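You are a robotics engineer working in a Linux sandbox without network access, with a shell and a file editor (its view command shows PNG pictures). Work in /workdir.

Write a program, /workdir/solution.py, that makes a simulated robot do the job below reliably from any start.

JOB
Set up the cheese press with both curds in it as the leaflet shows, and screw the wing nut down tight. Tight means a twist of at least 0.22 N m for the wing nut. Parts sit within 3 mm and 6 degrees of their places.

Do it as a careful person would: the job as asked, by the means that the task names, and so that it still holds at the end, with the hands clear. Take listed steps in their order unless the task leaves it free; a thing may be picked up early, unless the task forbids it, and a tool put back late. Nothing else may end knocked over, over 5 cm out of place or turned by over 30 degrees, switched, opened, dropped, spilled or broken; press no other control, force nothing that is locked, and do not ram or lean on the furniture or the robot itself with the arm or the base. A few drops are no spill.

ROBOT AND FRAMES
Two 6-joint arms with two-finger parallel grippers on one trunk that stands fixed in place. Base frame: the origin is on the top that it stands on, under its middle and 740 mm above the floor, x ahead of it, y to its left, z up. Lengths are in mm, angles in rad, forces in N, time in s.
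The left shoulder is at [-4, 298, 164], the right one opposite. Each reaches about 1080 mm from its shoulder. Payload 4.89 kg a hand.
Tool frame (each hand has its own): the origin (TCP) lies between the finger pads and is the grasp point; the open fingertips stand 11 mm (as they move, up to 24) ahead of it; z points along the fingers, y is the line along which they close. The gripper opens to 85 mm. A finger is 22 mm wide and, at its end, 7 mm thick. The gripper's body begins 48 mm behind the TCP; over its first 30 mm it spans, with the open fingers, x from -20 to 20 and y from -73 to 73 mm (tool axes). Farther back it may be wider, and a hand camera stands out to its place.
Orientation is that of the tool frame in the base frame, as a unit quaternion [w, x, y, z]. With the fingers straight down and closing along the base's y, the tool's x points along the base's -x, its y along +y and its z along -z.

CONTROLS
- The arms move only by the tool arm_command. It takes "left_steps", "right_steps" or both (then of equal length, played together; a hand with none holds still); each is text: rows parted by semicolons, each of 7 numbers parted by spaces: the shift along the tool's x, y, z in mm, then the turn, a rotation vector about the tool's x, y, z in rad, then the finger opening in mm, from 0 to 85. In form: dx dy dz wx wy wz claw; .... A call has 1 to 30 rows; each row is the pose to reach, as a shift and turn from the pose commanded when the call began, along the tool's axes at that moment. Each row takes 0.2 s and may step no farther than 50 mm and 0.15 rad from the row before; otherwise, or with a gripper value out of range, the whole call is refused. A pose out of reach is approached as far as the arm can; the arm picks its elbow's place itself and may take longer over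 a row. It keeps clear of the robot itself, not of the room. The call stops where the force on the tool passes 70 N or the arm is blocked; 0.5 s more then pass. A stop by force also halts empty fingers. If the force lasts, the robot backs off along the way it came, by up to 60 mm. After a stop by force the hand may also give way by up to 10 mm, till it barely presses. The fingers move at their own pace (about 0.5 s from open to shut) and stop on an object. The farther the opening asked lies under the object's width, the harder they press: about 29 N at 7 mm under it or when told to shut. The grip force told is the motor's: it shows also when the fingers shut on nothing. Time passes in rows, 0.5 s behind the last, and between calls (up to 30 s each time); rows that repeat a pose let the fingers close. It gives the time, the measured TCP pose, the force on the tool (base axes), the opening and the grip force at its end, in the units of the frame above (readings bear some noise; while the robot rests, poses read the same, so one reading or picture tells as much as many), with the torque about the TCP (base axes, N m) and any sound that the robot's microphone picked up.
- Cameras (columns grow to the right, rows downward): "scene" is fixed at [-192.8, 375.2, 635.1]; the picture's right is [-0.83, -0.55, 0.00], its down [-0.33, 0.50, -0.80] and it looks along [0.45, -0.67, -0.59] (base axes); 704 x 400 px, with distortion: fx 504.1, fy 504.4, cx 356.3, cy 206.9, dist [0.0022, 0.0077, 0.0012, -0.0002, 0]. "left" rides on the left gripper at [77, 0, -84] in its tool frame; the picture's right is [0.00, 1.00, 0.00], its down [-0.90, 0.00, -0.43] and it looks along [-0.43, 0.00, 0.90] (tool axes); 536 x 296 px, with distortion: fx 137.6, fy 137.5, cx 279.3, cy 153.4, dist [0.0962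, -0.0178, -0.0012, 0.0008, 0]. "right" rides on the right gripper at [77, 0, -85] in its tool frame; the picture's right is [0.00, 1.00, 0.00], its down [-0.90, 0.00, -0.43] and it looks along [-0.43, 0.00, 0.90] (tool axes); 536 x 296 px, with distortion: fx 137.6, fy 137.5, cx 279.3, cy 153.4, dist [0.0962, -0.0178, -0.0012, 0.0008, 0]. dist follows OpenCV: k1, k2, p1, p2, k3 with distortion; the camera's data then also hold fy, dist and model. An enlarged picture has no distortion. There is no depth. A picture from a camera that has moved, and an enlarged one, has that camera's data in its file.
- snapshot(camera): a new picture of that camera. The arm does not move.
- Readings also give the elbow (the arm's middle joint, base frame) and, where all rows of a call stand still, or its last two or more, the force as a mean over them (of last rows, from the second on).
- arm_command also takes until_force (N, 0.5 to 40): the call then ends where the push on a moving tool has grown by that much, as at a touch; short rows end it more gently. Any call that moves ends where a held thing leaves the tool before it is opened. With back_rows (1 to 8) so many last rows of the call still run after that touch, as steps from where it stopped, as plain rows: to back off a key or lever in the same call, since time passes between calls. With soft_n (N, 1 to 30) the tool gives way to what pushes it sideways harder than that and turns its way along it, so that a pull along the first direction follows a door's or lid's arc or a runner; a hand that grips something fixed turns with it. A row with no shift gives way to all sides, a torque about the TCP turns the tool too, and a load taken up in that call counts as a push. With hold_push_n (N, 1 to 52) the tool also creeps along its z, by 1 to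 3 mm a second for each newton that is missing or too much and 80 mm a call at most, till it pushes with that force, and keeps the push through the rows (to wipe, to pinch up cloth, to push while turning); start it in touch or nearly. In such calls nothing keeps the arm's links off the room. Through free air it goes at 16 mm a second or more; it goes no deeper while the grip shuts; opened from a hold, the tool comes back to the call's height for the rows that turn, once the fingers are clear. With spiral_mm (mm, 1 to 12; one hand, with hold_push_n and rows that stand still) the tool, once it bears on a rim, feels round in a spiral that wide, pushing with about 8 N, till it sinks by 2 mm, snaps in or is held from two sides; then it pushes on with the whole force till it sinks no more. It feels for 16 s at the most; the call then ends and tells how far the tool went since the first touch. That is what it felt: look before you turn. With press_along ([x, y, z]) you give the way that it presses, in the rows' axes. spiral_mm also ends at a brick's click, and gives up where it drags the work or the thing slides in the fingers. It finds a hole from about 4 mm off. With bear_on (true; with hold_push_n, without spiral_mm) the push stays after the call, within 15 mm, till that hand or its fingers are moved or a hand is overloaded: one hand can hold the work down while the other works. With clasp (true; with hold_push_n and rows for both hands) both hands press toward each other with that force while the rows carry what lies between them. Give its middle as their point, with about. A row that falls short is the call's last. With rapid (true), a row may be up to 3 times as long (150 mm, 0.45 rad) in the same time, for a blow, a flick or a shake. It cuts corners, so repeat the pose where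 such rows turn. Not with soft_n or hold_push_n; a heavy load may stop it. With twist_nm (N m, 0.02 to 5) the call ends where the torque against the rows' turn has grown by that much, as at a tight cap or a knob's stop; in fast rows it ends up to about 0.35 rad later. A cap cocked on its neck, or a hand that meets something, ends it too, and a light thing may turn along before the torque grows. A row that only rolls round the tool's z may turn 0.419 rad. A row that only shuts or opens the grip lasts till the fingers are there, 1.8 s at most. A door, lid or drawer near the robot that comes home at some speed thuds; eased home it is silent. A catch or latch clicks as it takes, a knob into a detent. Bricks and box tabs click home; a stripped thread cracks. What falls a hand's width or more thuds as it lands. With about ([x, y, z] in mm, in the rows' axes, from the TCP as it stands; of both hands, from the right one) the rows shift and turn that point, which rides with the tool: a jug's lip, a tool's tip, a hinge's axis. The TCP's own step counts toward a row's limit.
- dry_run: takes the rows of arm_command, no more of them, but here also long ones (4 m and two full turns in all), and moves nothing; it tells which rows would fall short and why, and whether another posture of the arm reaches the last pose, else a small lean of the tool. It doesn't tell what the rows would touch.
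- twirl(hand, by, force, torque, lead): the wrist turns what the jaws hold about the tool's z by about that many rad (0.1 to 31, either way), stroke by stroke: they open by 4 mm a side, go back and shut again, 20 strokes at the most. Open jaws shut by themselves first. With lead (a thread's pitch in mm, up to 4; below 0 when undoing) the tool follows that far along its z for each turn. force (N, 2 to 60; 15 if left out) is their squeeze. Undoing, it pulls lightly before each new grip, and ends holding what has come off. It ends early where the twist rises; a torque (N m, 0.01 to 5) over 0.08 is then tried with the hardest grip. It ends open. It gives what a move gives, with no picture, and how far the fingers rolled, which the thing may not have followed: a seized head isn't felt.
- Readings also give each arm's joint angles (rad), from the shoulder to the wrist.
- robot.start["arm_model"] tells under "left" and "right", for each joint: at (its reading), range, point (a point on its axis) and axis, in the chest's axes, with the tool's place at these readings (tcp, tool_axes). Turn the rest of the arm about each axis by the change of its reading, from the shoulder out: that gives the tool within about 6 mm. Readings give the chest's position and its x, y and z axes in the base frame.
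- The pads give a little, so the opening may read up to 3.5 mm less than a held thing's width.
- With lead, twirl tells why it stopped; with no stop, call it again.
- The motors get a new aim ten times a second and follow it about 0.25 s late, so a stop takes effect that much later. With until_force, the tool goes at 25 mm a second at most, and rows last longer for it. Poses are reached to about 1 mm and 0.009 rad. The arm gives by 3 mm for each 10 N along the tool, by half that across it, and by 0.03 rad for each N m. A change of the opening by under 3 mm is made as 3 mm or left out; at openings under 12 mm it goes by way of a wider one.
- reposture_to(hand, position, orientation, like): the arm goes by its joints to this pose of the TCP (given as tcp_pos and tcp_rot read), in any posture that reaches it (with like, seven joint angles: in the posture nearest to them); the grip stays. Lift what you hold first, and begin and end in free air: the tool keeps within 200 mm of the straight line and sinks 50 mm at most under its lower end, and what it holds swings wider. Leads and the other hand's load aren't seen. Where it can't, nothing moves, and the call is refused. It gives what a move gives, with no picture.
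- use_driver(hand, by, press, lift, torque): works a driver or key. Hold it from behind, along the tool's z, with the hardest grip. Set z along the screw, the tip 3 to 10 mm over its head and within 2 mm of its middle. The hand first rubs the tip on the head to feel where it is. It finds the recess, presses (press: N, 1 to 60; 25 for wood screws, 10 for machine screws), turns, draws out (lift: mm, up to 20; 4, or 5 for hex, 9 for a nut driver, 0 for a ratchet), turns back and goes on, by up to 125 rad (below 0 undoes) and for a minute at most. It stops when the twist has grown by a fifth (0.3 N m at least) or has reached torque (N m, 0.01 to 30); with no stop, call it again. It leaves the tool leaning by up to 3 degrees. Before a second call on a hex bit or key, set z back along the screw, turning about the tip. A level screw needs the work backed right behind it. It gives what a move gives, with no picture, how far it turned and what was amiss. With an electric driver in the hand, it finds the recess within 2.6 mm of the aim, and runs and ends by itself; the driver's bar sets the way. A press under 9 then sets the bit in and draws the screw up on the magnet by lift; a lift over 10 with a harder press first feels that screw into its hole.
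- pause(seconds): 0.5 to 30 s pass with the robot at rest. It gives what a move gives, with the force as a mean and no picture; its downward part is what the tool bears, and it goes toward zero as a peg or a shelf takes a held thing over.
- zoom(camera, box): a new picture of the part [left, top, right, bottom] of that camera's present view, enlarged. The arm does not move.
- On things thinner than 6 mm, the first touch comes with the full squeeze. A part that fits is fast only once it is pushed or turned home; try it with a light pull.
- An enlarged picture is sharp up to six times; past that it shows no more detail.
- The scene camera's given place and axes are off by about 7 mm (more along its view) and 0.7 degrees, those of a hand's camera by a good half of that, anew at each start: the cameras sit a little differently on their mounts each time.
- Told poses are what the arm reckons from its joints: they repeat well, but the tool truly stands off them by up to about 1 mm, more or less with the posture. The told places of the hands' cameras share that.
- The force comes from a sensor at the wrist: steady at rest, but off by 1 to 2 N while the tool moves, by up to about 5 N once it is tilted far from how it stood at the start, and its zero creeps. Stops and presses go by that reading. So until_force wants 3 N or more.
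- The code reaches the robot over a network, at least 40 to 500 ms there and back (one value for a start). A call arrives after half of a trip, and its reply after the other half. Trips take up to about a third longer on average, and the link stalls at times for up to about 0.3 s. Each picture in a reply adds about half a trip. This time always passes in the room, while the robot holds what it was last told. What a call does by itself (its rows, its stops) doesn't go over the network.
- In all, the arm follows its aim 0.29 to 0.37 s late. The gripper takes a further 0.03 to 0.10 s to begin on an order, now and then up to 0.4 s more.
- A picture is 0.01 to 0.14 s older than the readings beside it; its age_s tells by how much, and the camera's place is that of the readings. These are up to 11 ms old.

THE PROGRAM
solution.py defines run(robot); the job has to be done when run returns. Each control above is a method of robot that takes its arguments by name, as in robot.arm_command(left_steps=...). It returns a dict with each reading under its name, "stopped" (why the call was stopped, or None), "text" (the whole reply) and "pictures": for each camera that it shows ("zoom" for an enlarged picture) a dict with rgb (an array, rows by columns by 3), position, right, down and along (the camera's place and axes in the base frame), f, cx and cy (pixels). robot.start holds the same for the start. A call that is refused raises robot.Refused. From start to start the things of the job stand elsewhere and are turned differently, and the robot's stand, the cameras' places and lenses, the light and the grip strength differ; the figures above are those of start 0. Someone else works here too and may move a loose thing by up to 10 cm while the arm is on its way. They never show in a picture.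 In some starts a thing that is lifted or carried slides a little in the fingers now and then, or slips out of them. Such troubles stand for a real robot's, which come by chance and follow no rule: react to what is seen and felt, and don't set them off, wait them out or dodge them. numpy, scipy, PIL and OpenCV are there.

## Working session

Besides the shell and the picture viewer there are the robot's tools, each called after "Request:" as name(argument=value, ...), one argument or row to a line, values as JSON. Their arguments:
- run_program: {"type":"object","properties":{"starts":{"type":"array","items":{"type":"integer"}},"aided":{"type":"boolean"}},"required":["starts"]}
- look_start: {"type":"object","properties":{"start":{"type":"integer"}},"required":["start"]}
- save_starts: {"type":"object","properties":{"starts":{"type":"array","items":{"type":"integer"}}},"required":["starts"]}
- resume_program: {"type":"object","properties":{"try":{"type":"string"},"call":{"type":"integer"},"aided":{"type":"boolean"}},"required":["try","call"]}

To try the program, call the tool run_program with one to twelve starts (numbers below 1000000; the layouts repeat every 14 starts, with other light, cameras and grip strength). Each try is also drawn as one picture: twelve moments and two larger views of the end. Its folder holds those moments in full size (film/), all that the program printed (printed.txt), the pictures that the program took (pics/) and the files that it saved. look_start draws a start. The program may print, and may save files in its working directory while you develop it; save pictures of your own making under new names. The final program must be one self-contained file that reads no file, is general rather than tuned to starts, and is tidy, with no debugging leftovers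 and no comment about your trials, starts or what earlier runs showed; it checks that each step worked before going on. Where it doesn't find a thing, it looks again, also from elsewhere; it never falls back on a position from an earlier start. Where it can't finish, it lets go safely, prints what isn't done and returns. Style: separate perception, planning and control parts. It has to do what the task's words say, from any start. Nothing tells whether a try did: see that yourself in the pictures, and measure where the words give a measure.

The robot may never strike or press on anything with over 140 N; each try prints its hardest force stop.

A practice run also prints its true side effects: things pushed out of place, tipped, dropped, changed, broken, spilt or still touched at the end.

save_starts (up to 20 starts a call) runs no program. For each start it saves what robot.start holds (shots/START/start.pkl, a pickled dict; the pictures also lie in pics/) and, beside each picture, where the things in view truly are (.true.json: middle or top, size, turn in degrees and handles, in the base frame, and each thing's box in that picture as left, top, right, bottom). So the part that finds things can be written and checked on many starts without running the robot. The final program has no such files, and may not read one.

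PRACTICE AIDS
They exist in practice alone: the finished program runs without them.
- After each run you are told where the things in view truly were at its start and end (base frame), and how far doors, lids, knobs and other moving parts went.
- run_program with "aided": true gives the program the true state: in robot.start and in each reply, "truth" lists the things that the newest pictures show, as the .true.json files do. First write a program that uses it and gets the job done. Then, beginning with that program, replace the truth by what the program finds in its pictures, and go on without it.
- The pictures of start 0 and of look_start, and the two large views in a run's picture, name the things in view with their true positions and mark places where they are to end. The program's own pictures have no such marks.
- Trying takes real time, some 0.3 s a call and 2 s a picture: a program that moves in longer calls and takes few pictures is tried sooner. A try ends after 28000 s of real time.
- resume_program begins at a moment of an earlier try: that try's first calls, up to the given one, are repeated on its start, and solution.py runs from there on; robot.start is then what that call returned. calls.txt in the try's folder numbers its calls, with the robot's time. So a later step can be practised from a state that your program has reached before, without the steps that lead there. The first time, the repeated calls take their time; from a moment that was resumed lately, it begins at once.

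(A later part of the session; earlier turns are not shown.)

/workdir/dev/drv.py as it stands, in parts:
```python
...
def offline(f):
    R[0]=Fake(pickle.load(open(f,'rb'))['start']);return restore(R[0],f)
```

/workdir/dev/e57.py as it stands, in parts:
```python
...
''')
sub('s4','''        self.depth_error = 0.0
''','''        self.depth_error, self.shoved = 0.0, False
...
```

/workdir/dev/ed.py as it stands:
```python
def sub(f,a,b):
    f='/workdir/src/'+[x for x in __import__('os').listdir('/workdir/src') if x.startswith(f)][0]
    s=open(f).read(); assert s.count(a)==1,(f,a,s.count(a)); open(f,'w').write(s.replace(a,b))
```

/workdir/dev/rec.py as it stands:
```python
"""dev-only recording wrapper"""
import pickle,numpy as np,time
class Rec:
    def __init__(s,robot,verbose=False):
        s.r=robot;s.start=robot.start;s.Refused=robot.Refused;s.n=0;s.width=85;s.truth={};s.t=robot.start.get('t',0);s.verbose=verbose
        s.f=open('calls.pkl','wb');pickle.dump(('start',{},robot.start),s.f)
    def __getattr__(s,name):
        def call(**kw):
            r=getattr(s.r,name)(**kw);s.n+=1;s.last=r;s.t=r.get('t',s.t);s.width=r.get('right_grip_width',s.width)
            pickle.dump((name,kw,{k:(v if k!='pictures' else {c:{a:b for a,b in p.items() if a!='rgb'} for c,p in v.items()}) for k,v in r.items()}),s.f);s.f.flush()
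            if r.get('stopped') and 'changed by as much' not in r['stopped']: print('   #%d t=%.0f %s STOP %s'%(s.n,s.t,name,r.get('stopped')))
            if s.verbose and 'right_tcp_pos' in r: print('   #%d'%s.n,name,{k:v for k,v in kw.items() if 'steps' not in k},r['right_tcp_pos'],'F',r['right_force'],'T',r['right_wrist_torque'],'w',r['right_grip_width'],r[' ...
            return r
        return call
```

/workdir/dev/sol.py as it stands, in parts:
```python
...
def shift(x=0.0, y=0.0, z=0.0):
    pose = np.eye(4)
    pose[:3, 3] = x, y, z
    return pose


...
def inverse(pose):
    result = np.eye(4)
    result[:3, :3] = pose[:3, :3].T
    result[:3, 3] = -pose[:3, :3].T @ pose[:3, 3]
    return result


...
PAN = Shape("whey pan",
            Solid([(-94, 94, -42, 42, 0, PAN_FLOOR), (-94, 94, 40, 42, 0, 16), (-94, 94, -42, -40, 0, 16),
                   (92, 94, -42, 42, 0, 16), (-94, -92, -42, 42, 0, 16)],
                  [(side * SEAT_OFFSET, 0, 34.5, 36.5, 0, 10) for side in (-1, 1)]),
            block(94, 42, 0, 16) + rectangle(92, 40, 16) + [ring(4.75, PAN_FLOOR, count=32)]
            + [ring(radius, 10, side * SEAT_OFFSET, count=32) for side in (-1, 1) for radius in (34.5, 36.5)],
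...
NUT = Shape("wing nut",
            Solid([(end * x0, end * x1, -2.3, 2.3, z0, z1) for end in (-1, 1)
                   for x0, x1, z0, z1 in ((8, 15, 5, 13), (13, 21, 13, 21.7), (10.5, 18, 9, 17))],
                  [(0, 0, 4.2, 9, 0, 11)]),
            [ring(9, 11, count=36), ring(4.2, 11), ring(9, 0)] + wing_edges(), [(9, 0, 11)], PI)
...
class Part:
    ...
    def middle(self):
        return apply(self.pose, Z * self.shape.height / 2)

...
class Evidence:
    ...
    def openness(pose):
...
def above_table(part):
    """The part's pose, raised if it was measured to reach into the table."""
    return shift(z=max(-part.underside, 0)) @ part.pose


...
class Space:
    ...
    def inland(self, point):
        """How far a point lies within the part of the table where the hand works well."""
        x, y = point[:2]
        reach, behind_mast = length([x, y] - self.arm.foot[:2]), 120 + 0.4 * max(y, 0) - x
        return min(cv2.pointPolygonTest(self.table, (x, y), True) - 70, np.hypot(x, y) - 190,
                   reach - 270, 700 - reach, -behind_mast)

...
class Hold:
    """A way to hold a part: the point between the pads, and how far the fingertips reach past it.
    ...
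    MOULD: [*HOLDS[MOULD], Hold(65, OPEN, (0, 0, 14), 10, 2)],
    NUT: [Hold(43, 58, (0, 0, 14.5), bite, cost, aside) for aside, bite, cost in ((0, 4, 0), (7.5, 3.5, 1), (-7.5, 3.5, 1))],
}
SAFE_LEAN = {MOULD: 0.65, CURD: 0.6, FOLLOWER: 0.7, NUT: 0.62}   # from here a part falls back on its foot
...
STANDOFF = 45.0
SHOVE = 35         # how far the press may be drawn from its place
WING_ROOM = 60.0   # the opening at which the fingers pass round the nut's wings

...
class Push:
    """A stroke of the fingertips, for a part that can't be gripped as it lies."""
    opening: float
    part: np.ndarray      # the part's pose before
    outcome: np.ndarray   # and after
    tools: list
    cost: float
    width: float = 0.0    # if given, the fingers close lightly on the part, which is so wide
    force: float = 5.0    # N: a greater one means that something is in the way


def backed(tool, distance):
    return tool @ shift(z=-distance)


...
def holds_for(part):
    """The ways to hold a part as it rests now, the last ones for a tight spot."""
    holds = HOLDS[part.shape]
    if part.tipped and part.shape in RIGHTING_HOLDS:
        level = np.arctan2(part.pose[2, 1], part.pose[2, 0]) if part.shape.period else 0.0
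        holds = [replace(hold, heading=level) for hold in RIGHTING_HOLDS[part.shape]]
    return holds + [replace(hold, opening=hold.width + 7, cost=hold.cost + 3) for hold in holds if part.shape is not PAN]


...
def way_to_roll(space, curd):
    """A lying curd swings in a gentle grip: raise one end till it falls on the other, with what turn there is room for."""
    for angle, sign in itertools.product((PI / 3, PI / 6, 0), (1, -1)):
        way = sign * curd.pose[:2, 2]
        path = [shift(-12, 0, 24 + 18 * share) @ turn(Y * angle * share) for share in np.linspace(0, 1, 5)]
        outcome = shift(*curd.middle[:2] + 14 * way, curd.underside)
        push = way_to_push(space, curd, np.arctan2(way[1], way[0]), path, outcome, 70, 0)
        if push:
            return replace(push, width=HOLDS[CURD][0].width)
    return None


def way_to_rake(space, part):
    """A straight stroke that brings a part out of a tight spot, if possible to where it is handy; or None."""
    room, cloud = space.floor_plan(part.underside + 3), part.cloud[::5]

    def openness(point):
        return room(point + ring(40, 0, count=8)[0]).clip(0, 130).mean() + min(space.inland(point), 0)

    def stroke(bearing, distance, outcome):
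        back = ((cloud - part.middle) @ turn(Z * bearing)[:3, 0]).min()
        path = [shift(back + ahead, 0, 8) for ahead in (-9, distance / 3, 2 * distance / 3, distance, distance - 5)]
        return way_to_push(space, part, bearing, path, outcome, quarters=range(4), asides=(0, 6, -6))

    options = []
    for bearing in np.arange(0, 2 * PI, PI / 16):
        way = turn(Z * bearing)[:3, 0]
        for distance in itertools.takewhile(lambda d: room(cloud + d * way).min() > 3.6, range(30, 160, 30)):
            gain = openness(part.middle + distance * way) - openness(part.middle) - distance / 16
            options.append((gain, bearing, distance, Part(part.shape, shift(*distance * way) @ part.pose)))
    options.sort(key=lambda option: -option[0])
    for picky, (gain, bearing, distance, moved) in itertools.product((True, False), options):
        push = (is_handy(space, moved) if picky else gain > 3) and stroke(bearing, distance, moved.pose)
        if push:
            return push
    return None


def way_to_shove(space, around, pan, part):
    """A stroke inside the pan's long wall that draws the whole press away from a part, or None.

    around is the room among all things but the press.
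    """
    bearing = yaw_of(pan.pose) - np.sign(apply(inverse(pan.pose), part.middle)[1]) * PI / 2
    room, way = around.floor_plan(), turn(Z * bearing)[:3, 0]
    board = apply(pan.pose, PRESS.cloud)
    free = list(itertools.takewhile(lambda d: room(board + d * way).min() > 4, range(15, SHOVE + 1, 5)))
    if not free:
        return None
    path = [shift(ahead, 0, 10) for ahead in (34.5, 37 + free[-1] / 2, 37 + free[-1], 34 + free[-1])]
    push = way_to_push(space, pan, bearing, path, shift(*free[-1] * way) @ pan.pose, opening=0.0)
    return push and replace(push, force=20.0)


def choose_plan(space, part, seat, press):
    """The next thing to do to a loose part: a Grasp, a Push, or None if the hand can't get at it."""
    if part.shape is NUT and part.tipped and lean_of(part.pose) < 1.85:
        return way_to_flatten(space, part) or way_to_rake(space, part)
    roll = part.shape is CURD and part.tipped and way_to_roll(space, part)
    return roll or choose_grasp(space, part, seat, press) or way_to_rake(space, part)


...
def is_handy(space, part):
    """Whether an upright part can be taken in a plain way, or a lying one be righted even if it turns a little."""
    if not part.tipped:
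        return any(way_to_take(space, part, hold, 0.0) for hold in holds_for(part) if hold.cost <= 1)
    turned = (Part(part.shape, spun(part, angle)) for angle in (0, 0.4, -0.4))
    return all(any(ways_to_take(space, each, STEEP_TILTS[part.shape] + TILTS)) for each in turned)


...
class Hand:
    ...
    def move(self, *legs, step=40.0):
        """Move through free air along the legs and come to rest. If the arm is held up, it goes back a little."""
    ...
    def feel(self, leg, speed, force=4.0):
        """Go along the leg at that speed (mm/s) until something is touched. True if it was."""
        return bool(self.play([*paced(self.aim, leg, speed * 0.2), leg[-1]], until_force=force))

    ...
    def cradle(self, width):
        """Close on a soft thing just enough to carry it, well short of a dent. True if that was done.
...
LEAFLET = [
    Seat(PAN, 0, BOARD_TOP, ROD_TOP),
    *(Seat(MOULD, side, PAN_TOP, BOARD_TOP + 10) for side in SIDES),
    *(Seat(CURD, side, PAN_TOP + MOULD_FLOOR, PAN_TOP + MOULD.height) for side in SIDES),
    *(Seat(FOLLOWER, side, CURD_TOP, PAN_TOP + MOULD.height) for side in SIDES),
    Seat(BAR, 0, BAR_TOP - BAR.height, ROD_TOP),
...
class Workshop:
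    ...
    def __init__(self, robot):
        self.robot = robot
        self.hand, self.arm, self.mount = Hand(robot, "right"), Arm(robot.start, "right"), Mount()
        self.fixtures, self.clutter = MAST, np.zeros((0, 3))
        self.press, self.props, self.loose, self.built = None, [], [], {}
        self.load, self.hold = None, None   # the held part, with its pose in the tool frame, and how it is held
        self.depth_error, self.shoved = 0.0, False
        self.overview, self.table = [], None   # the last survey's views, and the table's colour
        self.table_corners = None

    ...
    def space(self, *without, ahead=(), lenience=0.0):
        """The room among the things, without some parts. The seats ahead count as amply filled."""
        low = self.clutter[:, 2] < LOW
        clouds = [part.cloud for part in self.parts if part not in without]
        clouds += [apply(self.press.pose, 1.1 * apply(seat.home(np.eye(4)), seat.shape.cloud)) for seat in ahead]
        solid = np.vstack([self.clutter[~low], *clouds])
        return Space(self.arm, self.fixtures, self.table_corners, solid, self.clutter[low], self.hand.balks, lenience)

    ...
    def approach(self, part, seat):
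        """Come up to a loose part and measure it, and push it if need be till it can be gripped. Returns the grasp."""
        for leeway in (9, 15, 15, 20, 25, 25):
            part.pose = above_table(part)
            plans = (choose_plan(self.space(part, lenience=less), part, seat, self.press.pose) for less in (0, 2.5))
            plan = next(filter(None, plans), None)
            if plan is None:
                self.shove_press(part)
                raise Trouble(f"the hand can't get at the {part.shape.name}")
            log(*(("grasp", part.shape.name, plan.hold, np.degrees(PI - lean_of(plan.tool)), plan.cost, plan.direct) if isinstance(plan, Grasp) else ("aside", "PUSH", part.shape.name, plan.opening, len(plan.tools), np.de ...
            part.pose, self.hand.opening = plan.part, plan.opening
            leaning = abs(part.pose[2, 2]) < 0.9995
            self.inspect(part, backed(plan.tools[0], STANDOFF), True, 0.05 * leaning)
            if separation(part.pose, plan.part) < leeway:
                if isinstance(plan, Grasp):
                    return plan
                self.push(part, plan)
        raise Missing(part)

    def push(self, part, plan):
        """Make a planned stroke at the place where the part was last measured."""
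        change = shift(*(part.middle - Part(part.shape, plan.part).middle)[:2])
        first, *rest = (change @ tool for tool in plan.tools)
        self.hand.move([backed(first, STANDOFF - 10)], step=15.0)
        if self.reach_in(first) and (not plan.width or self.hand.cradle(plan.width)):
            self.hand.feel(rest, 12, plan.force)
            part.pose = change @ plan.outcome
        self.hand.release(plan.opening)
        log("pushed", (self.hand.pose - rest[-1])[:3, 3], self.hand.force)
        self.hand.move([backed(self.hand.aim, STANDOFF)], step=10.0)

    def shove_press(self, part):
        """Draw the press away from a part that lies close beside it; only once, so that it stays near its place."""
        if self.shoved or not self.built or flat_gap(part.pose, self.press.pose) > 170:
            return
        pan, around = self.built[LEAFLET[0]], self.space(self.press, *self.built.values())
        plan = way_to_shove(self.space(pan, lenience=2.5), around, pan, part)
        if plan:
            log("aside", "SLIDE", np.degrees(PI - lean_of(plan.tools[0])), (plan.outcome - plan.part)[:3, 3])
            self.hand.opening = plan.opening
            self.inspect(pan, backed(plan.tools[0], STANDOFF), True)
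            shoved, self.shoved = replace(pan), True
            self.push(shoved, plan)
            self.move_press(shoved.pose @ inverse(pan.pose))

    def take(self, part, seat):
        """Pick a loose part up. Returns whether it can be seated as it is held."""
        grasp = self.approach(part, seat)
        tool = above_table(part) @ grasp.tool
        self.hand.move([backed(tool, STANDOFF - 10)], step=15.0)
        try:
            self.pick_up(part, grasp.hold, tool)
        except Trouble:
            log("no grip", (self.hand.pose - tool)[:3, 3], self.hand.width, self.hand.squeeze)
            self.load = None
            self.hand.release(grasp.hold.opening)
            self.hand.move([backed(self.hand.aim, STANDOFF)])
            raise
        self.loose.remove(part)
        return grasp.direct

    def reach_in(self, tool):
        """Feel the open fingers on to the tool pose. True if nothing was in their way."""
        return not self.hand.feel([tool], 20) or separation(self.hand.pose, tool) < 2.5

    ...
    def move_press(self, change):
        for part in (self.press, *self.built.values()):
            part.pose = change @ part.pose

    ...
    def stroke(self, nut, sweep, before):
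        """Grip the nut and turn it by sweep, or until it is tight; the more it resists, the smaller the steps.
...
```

```bash
cd /workdir/dev; cp -r ../src src_041; cat > e42.py <<'E'
from ed import sub
sub('s2b', "for ahead in (34.5, 37 + free[-1] / 2", "for ahead in (30, 37 + free[-1] / 2")
sub('s4', """            shoved, self.shoved = replace(pan), True
            self.push(shoved, plan)
            self.move_press(shoved.pose @ inverse(pan.pose))
""", """            moved = replace(pan)
            self.shoved = self.push(moved, plan)
            self.move_press(moved.pose @ inverse(pan.pose))
""")
sub('s4', '''        """Make a planned stroke at the place where the part was last measured."""''', '''        """Make a planned stroke at the place where the part was last measured. True if it was made."""''')
sub('s4', """        if self.reach_in(first) and (not plan.width or self.hand.cradle(plan.width)):
            self.hand.feel(rest, 12, plan.force)
""", """        ready = self.reach_in(first) and (not plan.width or self.hand.cradle(plan.width))
        if ready:
            self.hand.feel(rest, 12, plan.force)
""")
sub('s4', """        self.hand.move([backed(self.hand.aim, STANDOFF)], step=10.0)

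    def shove_press""", """        self.hand.move([backed(self.hand.aim, STANDOFF)], step=10.0)
        return ready

    def shove_press""")
E
python3 e42.py; cd ..; python3 dev/mk.py; cat dev/drv.py; cat dev/mk.py
```

```text
"""dev driver: logging, overlays, checkpoints"""
import sys; sys.path.insert(0,'/workdir/dev')
import sol, pickle, os, time, traceback
from viz import *
from rec import Rec
LOG=[sys.stdout];R=[None];T0=time.time()
SH={s.name:s for s in(PRESS,PAN,MOULD,CURD,FOLLOWER,BAR,SPRING,WASHER,NUT,SLATE,PEG_BLOCK,CARD)}
def fmt(a):
    if isinstance(a,(float,np.floating)): return '%.2f'%a
    if isinstance(a,list) and a and isinstance(a[0],tuple) and isinstance(a[0][-1],Part): return ' '.join('%.2f@%s'%(m,p.middle.round().astype(int).tolist()) for m,p in sorted(a,key=lambda e:-e[0])[:4])
    return str(a)
def pic(v): return dict(rgb=v.rgb,position=v.told[:3,3],right=v.told[:3,0],down=v.told[:3,1],along=v.told[:3,2],f=v.focal,cx=v.centre[0]+.5,cy=v.centre[1]+.5)
def log(*a,show=None,truth=(),checkpoint=None,show_all=False):
    extra=[(t['centre'][2],t['yaw']) for t in R[0].last.get('truth') or [] if t['name'] in truth] if truth else []
    print('[#%d]'%R[0].n,*map(fmt,a),*extra,flush=True,file=LOG[0])
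    if a[0] in('trouble','tight','aside','slid','no grip','no route'): print('[#%d]'%R[0].n,*map(fmt,a))
    if show:
        views,shape,pose,screens=show
        name='v%03d_%s_%s'%(R[0].n,a[0],shape.name.split()[-1])
        pickle.dump((a[0],shape.name,pose,views[0].mount.error,[(pic(v),[p for _,p in v.screens],R[0].width) for v in views]),open(name+'.pkl','wb'))
        cv2.imwrite(name+'.jpg',np.hstack([cv2.resize(overlay(v,[(shape,pose)],screens),(1072,588)) for v in views[-3:]]))
    if a[0] in('stock','built','trouble','mount'): save(R[1],a[0])
sol.log=log
def save(w,tag):
    P=lambda L:[(p.shape.name,p.pose) for p in L]
    st=dict(mount=w.mount.error,fixtures=w.fixtures,clutter=w.clutter,press=w.press and w.press.pose,loose=P(w.loose),props=P(w.props),table=w.table,corners=w.table_corners,hold=w.hold,depth=w.depth_error,
        built=[(LEAFLET.index(s),p.pose) for s,p in w.built.items()],load=w.load and (w.load.shape.name,w.load.pose),aim=w.hand.aim,opening=w.hand.opening,holding=w.hand.holding,start=R[0].start0)
    if tag=='stock': st['overview']=[(pic(v),v.screens[0][1],v.open) for v in w.overview]
    pickle.dump(st,open('state_%03d_%s.pkl'%(R[0].n,tag),'wb')); print('   t=%.0f real=%.0f'%(R[0].t,time.time()-T0),file=LOG[0])
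def restore(robot,f):
    st=pickle.load(open(f,'rb'));now=robot.start;robot.start=robot.start0=st['start']
    w=Workshop(robot);R[1:]=[w]
    if 'right_tcp_pos' not in now: now=robot.pause(seconds=.5)
    w.hand.note(now);w.hand.aim=st['aim'];w.mount.error=st['mount'];w.fixtures=st['fixtures'];w.clutter=st['clutter'];w.press=st['press'] is not None and Part(PRESS,st['press']) or None
    w.loose=[Part(SH[n],p) for n,p in st['loose']];w.props=[Part(SH[n],p) for n,p in st['props']];w.built={LEAFLET[k]:Part(LEAFLET[k].shape,p) for k,p in st['built']}
    w.load=st['load'] and Part(SH[st['load'][0]],st['load'][1]);w.hand.opening=st['opening'];w.hand.holding=st['holding'];w.hand.firm=st['holding'] and st['load'][0]!='curd';w.table=st['table'];w.table_corners=st.get('corners',np.float32([[-100,-510],[690,-510],[690,330],[-100,330]]));w.hold=st['hold'];w.depth_error=st.get('depth',0)
    for p,tool,op in st.get('overview',[]): w.overview.append(View(p,w.mount));w.overview[-1].open=op
    return w
def whole(robot):
    LOG[0]=open('log.txt','w')
    R[0]=Rec(robot);R[0].start0=robot.start;init=Workshop.__init__
    def hook(self,r): init(self,r);R[1:]=[self]
    Workshop.__init__=hook
    sol.run(R[0])
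def resume(robot,f,recover=False,steps=99):
    LOG[0]=open('log.txt','w')
    R[0]=Rec(robot);R[0].n=int(f.split('state_')[1][:3]);w=restore(R[0],f)
    if recover: w.recover()
    for seat in [s for s in LEAFLET if s not in w.built][:steps]: 
        w.persist(w.fit_part,seat)
        if seat.shape is CURD: w.persist(w.centre,seat)
        log('built',seat.shape.name)
    if len(w.built)==len(LEAFLET): w.persist(w.tighten)
    w.stand_down()
class Fake:
    def __init__(s,st): s.start=st;s.n=0;s.t=0;s.width=85
def offline(f):
    R[0]=Fake(pickle.load(open(f,'rb'))['start']);return restore(R[0],f)
import sys,glob,re
src=''.join(open(f).read() for f in sorted(glob.glob('/workdir/src/s*.py')))
open('/workdir/dev/sol.py','w').write(src)
clean=''.join(l for l in src.splitlines(True) if not re.match(r'\s*log\(',l))
compile(clean,'x','exec');open('/workdir/dev/final.py','w').write(clean)
```

Request:
resume_program(
  try="040_start99",
  call=334,
  aided=true,
)

```text
start 99: the program crashed; ended at 2379 s after 663 calls; force stops 0; side effects: press nut on the floor; picture: runs/042_start99/film.png
truly, at the start (base frame, mm): press base middle [392.0, -194.0, 90.0], turned 65.0 degrees; whey pan middle [236.0, -195.0, 8.0], turned -91.0 degrees; cheese mould middle [79.0, -113.0, 31.0], turned -143.0 degrees; curd middle [196.0, 92.0, 21.0], turned 166.0 degrees; follower middle [121.0, -269.0, 27.0], turned 126.0 degrees; cheese mould middle [335.0, 123.0, 31.0], turned 151.0 degrees; curd middle [454.0, 77.0, 25.0], turned 157.0 degrees; follower middle [226.0, -449.0, 27.0], turned 84.0 degrees; crossbar middle [375.0, -444.0, 8.0], turned 164.0 degrees; spring middle [240.0, -329.0, 15.0], turned -162.0 degrees; washer middle [455.0, -365.0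, 22.0], turned -89.0 degrees; wing nut middle [239.0, -375.0, 11.0], turned -7.0 degrees; cheese pressing frame leaflet middle [612.0, -225.0, 133.0], turned -89.0 degrees; curd slate middle [407.0, 3.0, 4.0], turned -77.0 degrees; airlock middle [423.0, 215.0, 43.0], turned -90.0 degrees; airlock middle [368.0, 215.0, 43.0], turned -90.0 degrees
truly, at the end (base frame, mm): press base middle [392.0, -194.0, 90.0], turned 65.0 degrees; whey pan middle [392.0, -194.0, 32.0], turned -115.0 degrees; cheese mould middle [370.0, -241.0, 59.0], turned 43.0 degrees; follower middle [413.0, -146.0, 100.0], turned 87.0 degrees; cheese mould middle [414.0, -146.0, 59.0], turned 126.0 degrees; follower middle [369.0, -241.0, 100.0], turned -63.0 degrees; crossbar middle [392.0, -194.0, 125.0], turned -115.0 degrees; spring middle [392.0, -194.0, 148.0], turned 174.0 degrees; washer middle [392.0, -194.0, 165.0], turned -38.0 degrees
   #376 t=750 arm_command STOP stopped in row 4 (right hand): the held thing left the tool; the commanded pose is now the measured one
Trouble: the wing nut was not found.
[#384] trouble
[#412] aside PUSH wing nut 8.00 5 37.24 [ 145.8  -331.45    7.68] [ 251.87 -437.51    7.68]
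Trouble: the wing nut is not where it was.
[#428] trouble
[#458] aside PUSH wing nut 8.00 5 37.24 [ 177.9  -400.83    7.63] [ 283.97 -506.89    7.63]
Trouble: the wing nut is not where it was.
[#473] trouble
[#502] aside PUSH wing nut 8.00 5 25.78 [ 238.59 -486.32    8.01] [ 363.31 -569.65    8.01]
Trouble: the wing nut is not where it was.
[#516] trouble
Trouble: the wing nut was not found.
[#565] trouble
Trouble: the wing nut was not found.
[#613] trouble
Trouble: the wing nut was not found.
[#661] trouble
Trouble: the wing nut was not found.
[#709] trouble
Trouble: the wing nut was not found.
[#757] trouble
Trouble: the wing nut was not found.
[#805] trouble
Trouble: the wing nut was not found.
[#853] trouble
Trouble: the wing nut was not found.
[#901] trouble
Trouble: the wing nut was not found.
[#949] trouble
Trouble: the wing nut was not found.
[#997] trouble
Traceback (most recent call last):
  File "solution.py", line 3, in run
    def run(robot): drv.resume(robot,'/workdir/runs/040_start99/state_334_trouble.pkl',recover=True)
                    ~~~~~~~~~~^^^^^^^^^^^^^^^^^^^^^^^^^^^^^^^^^^^^^^^^^^^^^^^^^^^^^^^^^^^^^^^^^^^^^^
  File "/workdir/dev/drv.py", line 50, in resume
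    w.persist(w.fit_part,seat)
    ~~~~~~~~~^^^^^^^^^^^^^^^^^
  File "/workdir/dev/sol.py", line 2295, in persist
    raise Trouble("too many attempts went wrong")
sol.Trouble: too many attempts went wrong
```

```bash
cd /workdir; cat runs/042_start99/log.txt | cut -c1-260 | head -120
```

```text
[#363] find press 0.62@[393, -195, 90] 0.61@[393, -195, 90] 0.20@[407, -165, 90] 0.18@[381, -219, 90]
[#363] find leaflet 0.81@[594, -226, 133] 0.48@[592, -116, 132] 0.42@[593, -169, 132] 0.22@[653, 10, 132]
[#363] find slate 0.64@[407, 2, 4]
[#363] find peg block 0.43@[429, -367, 5]
[#363] find wing nut 0.22@[296, 282, 9] 0.20@[553, 278, 13] 0.20@[409, 321, 11] 0.18@[557, 285, 14]
[#363] stock [('press base', [393.0, -195.0, 90.0], 0), ('whey pan', [392.0, -194.0, 31.0], 0), ('cheese mould', [414.0, -147.0, 58.0], 0), ('cheese mould', [370.0, -242.0, 58.0], 0), ('curd', [414.0, -147.0, 52.0], 0), ('curd', [370.0, -243.0, 51.0], 0), ('fo
   t=702 real=98
[#384] find press 0.61@[393, -194, 90] 0.60@[393, -195, 90] 0.19@[407, -165, 90] 0.17@[381, -219, 90]
[#384] find leaflet 0.81@[594, -227, 133] 0.51@[592, -116, 133] 0.46@[593, -169, 133] 0.09@[437, -235, 133]
[#384] find slate 0.63@[407, 2, 4]
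[#384] find peg block 0.43@[429, -367, 5]
[#384] find wing nut 0.20@[553, 278, 13] 0.20@[294, 278, 13] 0.19@[309, 313, 16] 0.18@[557, 285, 14]
[#384] stock [('press base', [393.0, -194.0, 90.0], 0), ('whey pan', [392.0, -194.0, 31.0], 0), ('cheese mould', [414.0, -147.0, 58.0], 0), ('cheese mould', [370.0, -242.0, 58.0], 0), ('curd', [414.0, -147.0, 52.0], 0), ('curd', [370.0, -243.0, 51.0], 0), ('fo
   t=761 real=222
[#384] trouble
   t=761 real=222
[#412] find press 0.61@[393, -195, 90] 0.61@[393, -195, 90] 0.19@[407, -164, 90] 0.16@[380, -221, 90]
[#412] find leaflet 0.80@[594, -226, 133] 0.80@[594, -226, 133] 0.42@[593, -169, 132] 0.23@[648, 16, 132]
[#412] find slate 0.64@[407, 2, 4]
[#412] find peg block 0.42@[429, -367, 5]
[#412] find wing nut 0.49@[146, -331, 8] 0.49@[146, -331, 8] 0.36@[147, -332, 8] 0.25@[147, -327, 14]
[#412] stock [('press base', [393.0, -195.0, 90.0], 0), ('whey pan', [392.0, -194.0, 31.0], 0), ('cheese mould', [414.0, -147.0, 58.0], 0), ('cheese mould', [370.0, -242.0, 58.0], 0), ('curd', [415.0, -147.0, 52.0], 0), ('curd', [370.0, -243.0, 51.0], 0), ('fo
   t=831 real=318
[#412] aside PUSH wing nut 8.00 5 37.24 [ 145.8  -331.45    7.68] [ 251.87 -437.51    7.68]
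[#416] refit wing nut 2 [-0.51  0.89 -1.01] -0.84 122.12 0.63
[#422] pushed [0.34 0.15 0.27] [ 0.4 -0.5 -2.5]
[#423] grasp wing nut Hold(width=43, opening=58, point=(0, 0, 14.5), bite=3.5, cost=1, aside=-7.5, heading=np.float64(-1.5707963267948966), roll=0.006) 80.21 5.78 False
[#428] refit wing nut 2 [-0.37  2.36 -4.76] -2.18 90.30 0.02
[#428] trouble
   t=906 real=400
[#458] find press 0.60@[393, -195, 90] 0.60@[393, -195, 90] 0.21@[404, -170, 90] 0.19@[381, -218, 90]
[#458] find leaflet 0.80@[594, -226, 133] 0.80@[594, -226, 133] 0.41@[593, -169, 132] 0.27@[648, 23, 132]
[#458] find slate 0.64@[407, 2, 4]
[#458] find peg block 0.43@[429, -367, 5]
[#458] find wing nut 0.44@[178, -401, 8] 0.44@[178, -401, 8] 0.41@[178, -401, 8] 0.33@[176, -402, 8]
[#458] stock [('press base', [393.0, -195.0, 90.0], 0), ('whey pan', [392.0, -194.0, 31.0], 0), ('cheese mould', [414.0, -147.0, 58.0], 0), ('cheese mould', [370.0, -242.0, 58.0], 0), ('curd', [415.0, -147.0, 52.0], 0), ('curd', [370.0, -243.0, 51.0], 0), ('fo
   t=956 real=475
[#458] aside PUSH wing nut 8.00 5 37.24 [ 177.9  -400.83    7.63] [ 283.97 -506.89    7.63]
[#462] refit wing nut 2 [-0.28  1.24 -0.56] -0.89 121.92 0.59
[#468] pushed [ 0.4  -0.11 -0.18] [ 0.2 -0.1 -2. ]
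[#469] grasp wing nut Hold(width=43, opening=58, point=(0, 0, 14.5), bite=3.5, cost=1, aside=7.5, heading=np.float64(1.5707963267948966), roll=0.006) 71.62 5.25 False
[#473] refit wing nut 2 [-1.57  2.93 -6.35] 11.27 87.64 0.13
[#473] trouble
   t=1022 real=539
[#502] find press 0.61@[393, -195, 90] 0.61@[393, -195, 90] 0.22@[404, -170, 90] 0.17@[378, -223, 90]
[#502] find leaflet 0.80@[594, -227, 133] 0.48@[592, -116, 132] 0.42@[593, -169, 132] 0.22@[647, 3, 132]
[#502] find slate 0.64@[407, 2, 4]
[#502] find peg block 0.43@[429, -367, 5]
[#502] find wing nut 0.37@[239, -486, 8] 0.37@[239, -486, 8] 0.24@[242, -484, 15] 0.19@[409, 319, 12]
[#502] stock [('press base', [393.0, -195.0, 90.0], 0), ('whey pan', [392.0, -194.0, 31.0], 0), ('cheese mould', [414.0, -147.0, 58.0], 0), ('cheese mould', [371.0, -242.0, 58.0], 0), ('curd', [415.0, -147.0, 52.0], 0), ('curd', [371.0, -243.0, 51.0], 0), ('fo
   t=1066 real=609
[#502] aside PUSH wing nut 8.00 5 25.78 [ 238.59 -486.32    8.01] [ 363.31 -569.65    8.01]
[#507] refit wing nut 2 [-0.66  0.67 -1.12] -0.34 122.30 0.59
[#511] pushed [-100.45   66.83    0.36] [ 1.7 -0.3  1.6]
[#512] grasp wing nut Hold(width=43, opening=58, point=(0, 0, 14.5), bite=3.5, cost=1, aside=7.5, heading=np.float64(-1.5707963267948966), roll=0.006) 71.62 5.20 False
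[#516] refit wing nut 2 [-4.92  0.06 -0.02] 18.52 120.82 0.06
[#516] trouble
   t=1126 real=669
[#545] find press 0.61@[393, -195, 90] 0.61@[393, -195, 90] 0.20@[407, -165, 90] 0.18@[381, -218, 90]
[#545] find leaflet 0.81@[594, -226, 133] 0.81@[594, -226, 133] 0.39@[593, -163, 132] 0.24@[647, 23, 132]
[#545] find slate 0.64@[407, 2, 4]
[#545] find peg block 0.42@[429, -367, 5]
[#545] find wing nut 0.19@[558, 286, 9] 0.19@[409, 320, 11] 0.18@[557, 298, 11] 0.18@[291, 276, 8]
[#545] stock [('press base', [393.0, -195.0, 90.0], 0), ('whey pan', [392.0, -194.0, 31.0], 0), ('cheese mould', [414.0, -147.0, 58.0], 0), ('cheese mould', [370.0, -242.0, 58.0], 0), ('curd', [415.0, -147.0, 52.0], 0), ('curd', [370.0, -243.0, 51.0], 0), ('fo
   t=1171 real=735
[#565] find press 0.60@[393, -194, 90] 0.60@[393, -194, 90] 0.21@[405, -168, 90] 0.17@[381, -219, 90]
[#565] find leaflet 0.81@[594, -227, 133] 0.81@[594, -227, 133] 0.45@[593, -170, 133] 0.09@[437, -233, 133]
[#565] find slate 0.64@[407, 2, 4]
[#565] find peg block 0.43@[429, -367, 5]
[#565] find wing nut 0.22@[296, 282, 8] 0.20@[410, 322, 11] 0.19@[558, 286, 9] 0.19@[307, 319, 11]
[#565] stock [('press base', [393.0, -194.0, 90.0], 0), ('whey pan', [392.0, -194.0, 31.0], 0), ('cheese mould', [414.0, -147.0, 58.0], 0), ('cheese mould', [370.0, -242.0, 58.0], 0), ('curd', [415.0, -147.0, 52.0], 0), ('curd', [370.0, -243.0, 51.0], 0), ('fo
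   t=1225 real=832
[#565] trouble
   t=1225 real=832
[#593] find press 0.61@[393, -195, 90] 0.61@[393, -195, 90] 0.22@[404, -170, 90] 0.19@[382, -219, 90]
[#593] find leaflet 0.79@[594, -226, 133] 0.79@[594, -227, 133] 0.41@[593, -169, 132] 0.22@[653, 15, 132]
[#593] find slate 0.63@[407, 2, 4]
[#593] find peg block 0.42@[429, -367, 5]
[#593] find wing nut 0.21@[296, 282, 8] 0.20@[559, 285, 10] 0.20@[553, 275, 14] 0.18@[409, 319, 11]
[#593] stock [('press base', [393.0, -195.0, 90.0], 0), ('whey pan', [392.0, -194.0, 31.0], 0), ('cheese mould', [414.0, -147.0, 58.0], 0), ('cheese mould', [370.0, -242.0, 58.0], 0), ('curd', [415.0, -147.0, 52.0], 0), ('curd', [370.0, -243.0, 51.0], 0), ('fo
   t=1294 real=932
[#613] find press 0.60@[393, -194, 90] 0.60@[393, -194, 90] 0.21@[405, -169, 90] 0.18@[381, -218, 90]
[#613] find leaflet 0.80@[594, -227, 133] 0.49@[592, -116, 133] 0.45@[593, -169, 133] 0.10@[437, -234, 133]
[#613] find slate 0.63@[408, 2, 4]
[#613] find peg block 0.43@[429, -367, 5]
[#613] find wing nut 0.20@[559, 285, 10] 0.20@[553, 275, 14] 0.17@[557, 286, 9] 0.16@[219, 238, 11]
[#613] stock [('press base', [393.0, -194.0, 90.0], 0), ('whey pan', [392.0, -194.0, 31.0], 0), ('cheese mould', [414.0, -147.0, 58.0], 0), ('cheese mould', [370.0, -242.0, 58.0], 0), ('curd', [415.0, -147.0, 52.0], 0), ('curd', [370.0, -243.0, 51.0], 0), ('fo
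   t=1354 real=1032
[#613] trouble
   t=1354 real=1032
[#641] find press 0.61@[393, -195, 90] 0.61@[393, -195, 90] 0.19@[381, -219, 90] 0.19@[406, -166, 90]
[#641] find leaflet 0.80@[594, -227, 133] 0.48@[592, -116, 132] 0.41@[593, -169, 132] 0.21@[647, 2, 132]
[#641] find slate 0.64@[407, 2, 4]
[#641] find peg block 0.43@[429, -367, 5]
[#641] find wing nut 0.19@[553, 277, 14] 0.19@[293, 277, 8] 0.18@[558, 285, 9] 0.18@[556, 281, 13]
[#641] stock [('press base', [393.0, -195.0, 90.0], 0), ('whey pan', [392.0, -194.0, 31.0], 0), ('cheese mould', [414.0, -147.0, 58.0], 0), ('cheese mould', [370.0, -242.0, 58.0], 0), ('curd', [414.0, -147.0, 52.0], 0), ('curd', [370.0, -243.0, 51.0], 0), ('fo
   t=1423 real=1123
[#661] find press 0.60@[393, -194, 90] 0.60@[393, -194, 90] 0.21@[405, -169, 90] 0.19@[381, -218, 90]
[#661] find leaflet 0.81@[594, -227, 133] 0.45@[593, -174, 133] 0.42@[593, -135, 133] 0.10@[437, -235, 132]
[#661] find slate 0.63@[407, 2, 4]
[#661] find peg block 0.44@[429, -367, 5]
[#661] find wing nut 0.21@[296, 282, 8] 0.19@[553, 277, 14] 0.18@[558, 285, 9] 0.18@[556, 281, 13]
[#661] stock [('press base', [393.0, -194.0, 90.0], 0), ('whey pan', [392.0, -194.0, 31.0], 0), ('cheese mould', [414.0, -147.0, 58.0], 0), ('cheese mould', [370.0, -242.0, 58.0], 0), ('curd', [414.0, -147.0, 52.0], 0), ('curd', [370.0, -243.0, 51.0], 0), ('fo
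   t=1483 real=1221
[#661] trouble
   t=1483 real=1221
[#689] find press 0.61@[393, -195, 90] 0.61@[393, -195, 90] 0.20@[404, -170, 90] 0.20@[381, -219, 90]
[#689] find leaflet 0.80@[594, -226, 133] 0.48@[592, -116, 132] 0.40@[593, -166, 132] 0.10@[438, -293, 132]
[#689] find slate 0.63@[407, 2, 4]
[#689] find peg block 0.43@[429, -367, 5]
[#689] find wing nut 0.22@[296, 281, 9] 0.22@[302, 283, 15] 0.20@[557, 287, 9] 0.20@[552, 276, 14]
[#689] stock [('press base', [393.0, -195.0, 90.0], 0), ('whey pan', [392.0, -194.0, 31.0], 0), ('cheese mould', [414.0, -147.0, 58.0], 0), ('cheese mould', [370.0, -242.0, 58.0], 0), ('curd', [414.0, -147.0, 52.0], 0), ('curd', [370.0, -243.0, 51.0], 0), ('fo
   t=1552 real=1310
[#709] find press 0.60@[393, -194, 90] 0.60@[393, -194, 90] 0.21@[405, -169, 90] 0.18@[381, -219, 90]
[#709] find leaflet 0.81@[594, -226, 133] 0.80@[594, -227, 133] 0.45@[593, -171, 133] 0.10@[438, -238, 132]
[#709] find slate 0.63@[407, 2, 4]
[#709] find peg block 0.44@[429, -367, 5]
[#709] find wing nut 0.21@[389, 316, 13] 0.20@[557, 287, 9] 0.20@[552, 276, 14] 0.18@[409, 319, 11]
[#709] stock [('press base', [393.0, -194.0, 90.0], 0), ('whey pan', [392.0, -194.0, 31.0], 0), ('cheese mould', [414.0, -147.0, 58.0], 0), ('cheese mould', [370.0, -242.0, 58.0], 0), ('curd', [414.0, -147.0, 52.0], 0), ('curd', [370.0, -243.0, 51.0], 0), ('fo
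   t=1612 real=1404
```

View /workdir/runs/042_start99/film.png

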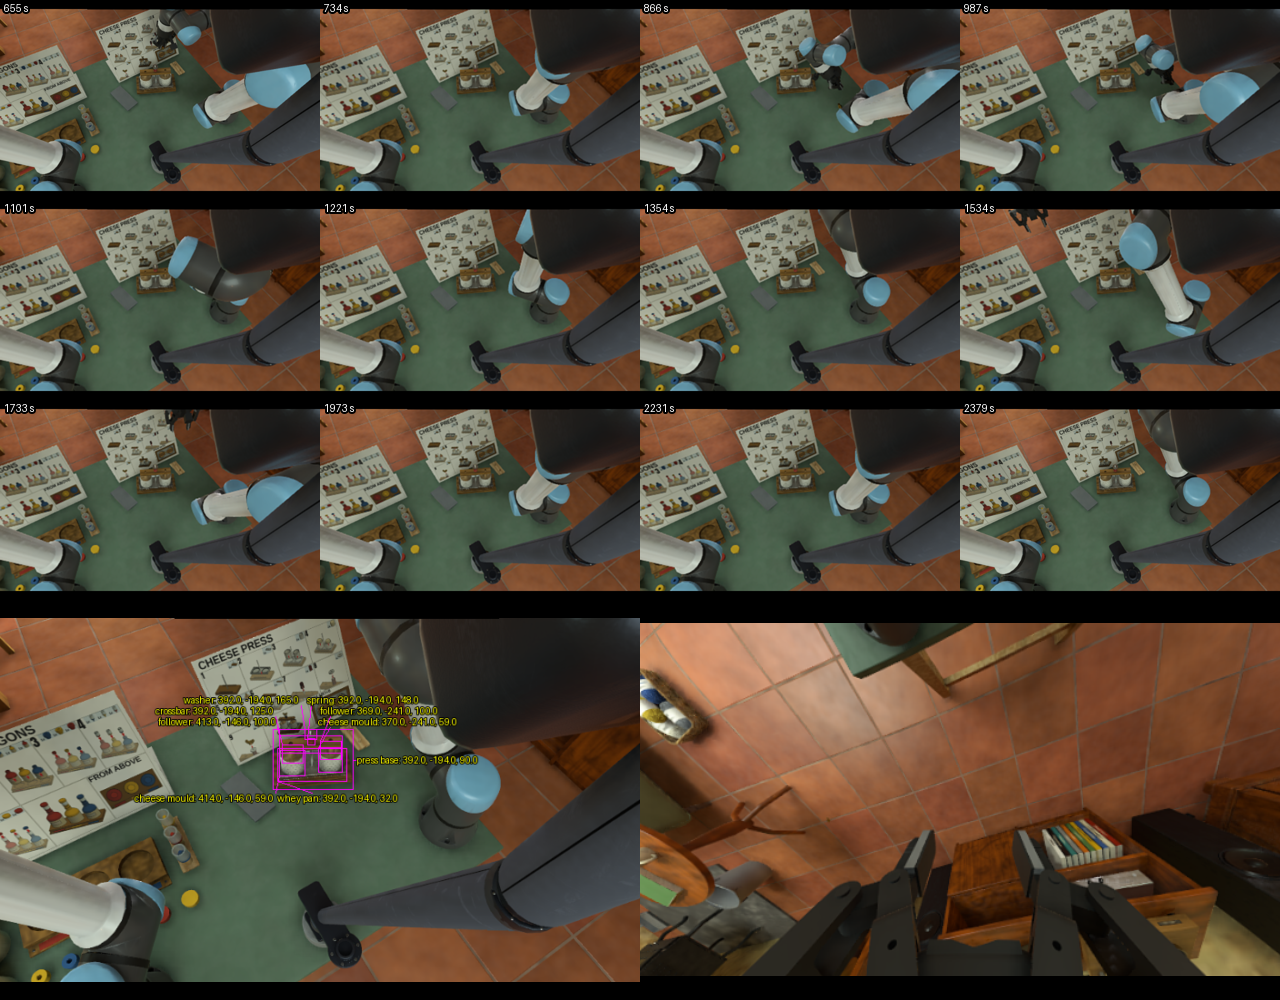

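```bash
cd /workdir/dev; cat > e43.py <<'E'
import re
from ed import sub
def cut(name, a, b):
    import glob
    f=glob.glob('/workdir/src/%s*.py'%name)[0]; s=open(f).read()
    i=s.index(a); j=s.index(b,i); open(f,'w').write(s[:i]+s[j:])
cut('s2b','def way_to_shove','def choose_plan')
cut('s4','    def shove_press','    def take(self')
sub('s2b','SHOVE = 35         # how far the press may be drawn from its place\n','')
sub('s2b','    force: float = 5.0    # N: a greater one means that something is in the way\n','')
sub('s4','                self.shove_press(part)\n','')
sub('s4','self.depth_error, self.shoved = 0.0, False','self.depth_error = 0.0')
sub('s4',' True if it was made."""','"""')
sub('s4',"""        ready = self.reach_in(first) and (not plan.width or self.hand.cradle(plan.width))
        if ready:
            self.hand.feel(rest, 12, plan.force)
""","""        if self.reach_in(first) and (not plan.width or self.hand.cradle(plan.width)):
            self.hand.feel(rest, 12, 5)
""")
sub('s4',"""step=10.0)
        return ready
""","""step=10.0)
""")
sub('s2b',"""            gain = openness(part.middle + distance * way) - openness(part.middle) - distance / 16
            options.append((gain, bearing, distance, Part(part.shape, shift(*distance * way) @ part.pose)))
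""","""            moved = Part(part.shape, shift(*distance * way) @ part.pose)
            if space.inland(moved.middle) > min(space.inland(part.middle), 0):
                gain = openness(moved.middle) - openness(part.middle) - distance / 16
                options.append((gain, bearing, distance, moved))
""")
sub('s2b',"""        push = (is_handy(space, moved) if picky else gain > 3) and stroke(bearing, distance, moved.pose)
""","""        worthwhile = space.inland(moved.middle) > 0 and is_handy(space, moved) if picky else gain > 3
        push = worthwhile and stroke(bearing, distance, moved.pose)
""")
sub('s2b','''    """A lying curd swings in a gentle grip: raise one end till it falls on the other, with what turn there is room for."""''','''    """A lying curd swings in a gentle grip: raise one end, turning if there is room, till it falls on the other."""''')
sub('s2b','''    NUT: [Hold(43, 58, (0, 0, 14.5), bite, cost, aside) for aside, bite, cost in ((0, 4, 0), (7.5, 3.5, 1), (-7.5, 3.5, 1))],''','''    NUT: [Hold(43, 58, (0, 0, 14.5), bite, cost, aside)
          for aside, bite, cost in ((0, 4, 0), (7.5, 3.5, 1), (-7.5, 3.5, 1))],''')
sub('s2b','''    return holds + [replace(hold, opening=hold.width + 7, cost=hold.cost + 3) for hold in holds if part.shape is not PAN]''','''    narrow = [replace(hold, opening=hold.width + 7, cost=hold.cost + 3) for hold in holds if part.shape is not PAN]
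    return holds + narrow''')
E
python3 e43.py; cd ..; python3 dev/mk.py; awk 'length>120{print FILENAME": "FNR": "$0}' dev/final.py; python3 -m pyflakes dev/final.py 2>&1 | head; grep -n "log(\|shove\|SHOVE" dev/final.py
cd dev; cat > u14.py <<'E'
import drv, pickle, time
from sol import *
for f in ('412','458','502'):
    w=drv.offline('/workdir/runs/042_start99/state_%s_stock.pkl'%f); p=w.loose[0]; p.pose=above_table(p); t=time.time()
    for less in (0,2.5):
        sp=w.space(p,lenience=less); pl=choose_plan(sp,p,LEAFLET[-1],w.press.pose)
        if pl: break
    print(f,p.middle.round(),sp.inland(p.middle),type(pl).__name__,isinstance(pl,Push) and (Part(NUT,pl.outcome).middle.round(),sp.inland(Part(NUT,pl.outcome).middle)),time.time()-t)
E
OMP_NUM_THREADS=1 timeout 100 python3 u14.py & (OMP_NUM_THREADS=1 timeout 100 python3 kin.py 0 28 2>&1 | tail -5); wait
```

```text
python3.13: No module named pyflakes
372:        red, green, blue = np.log(smooth + 4).transpose(2, 0, 1)
1376:        return np.log(spread) + (flat_gap(poses[a], poses[b]) + 1.5 * length((poses[b] - tool)[:3, 3])) / 600
412 [ 146. -331.    8.] -146.909640826972 Push (array([ 252., -438.,    8.]), np.float64(-77.5250529254458)) 1.2472550868988037
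458 [ 178. -401.    8.] -150.76145461035185 Push (array([ 278., -467.,    8.]), np.float64(-47.37391879692214)) 0.12427830696105957
502 [ 239. -486.    8.] -79.64636071769738 Push (array([ 294., -463.,    8.]), np.float64(-32.17220639534591)) 0.30241894721984863
layout 0 tag 28 seed 0 ok cpu 15 rows 1492 | skim
```

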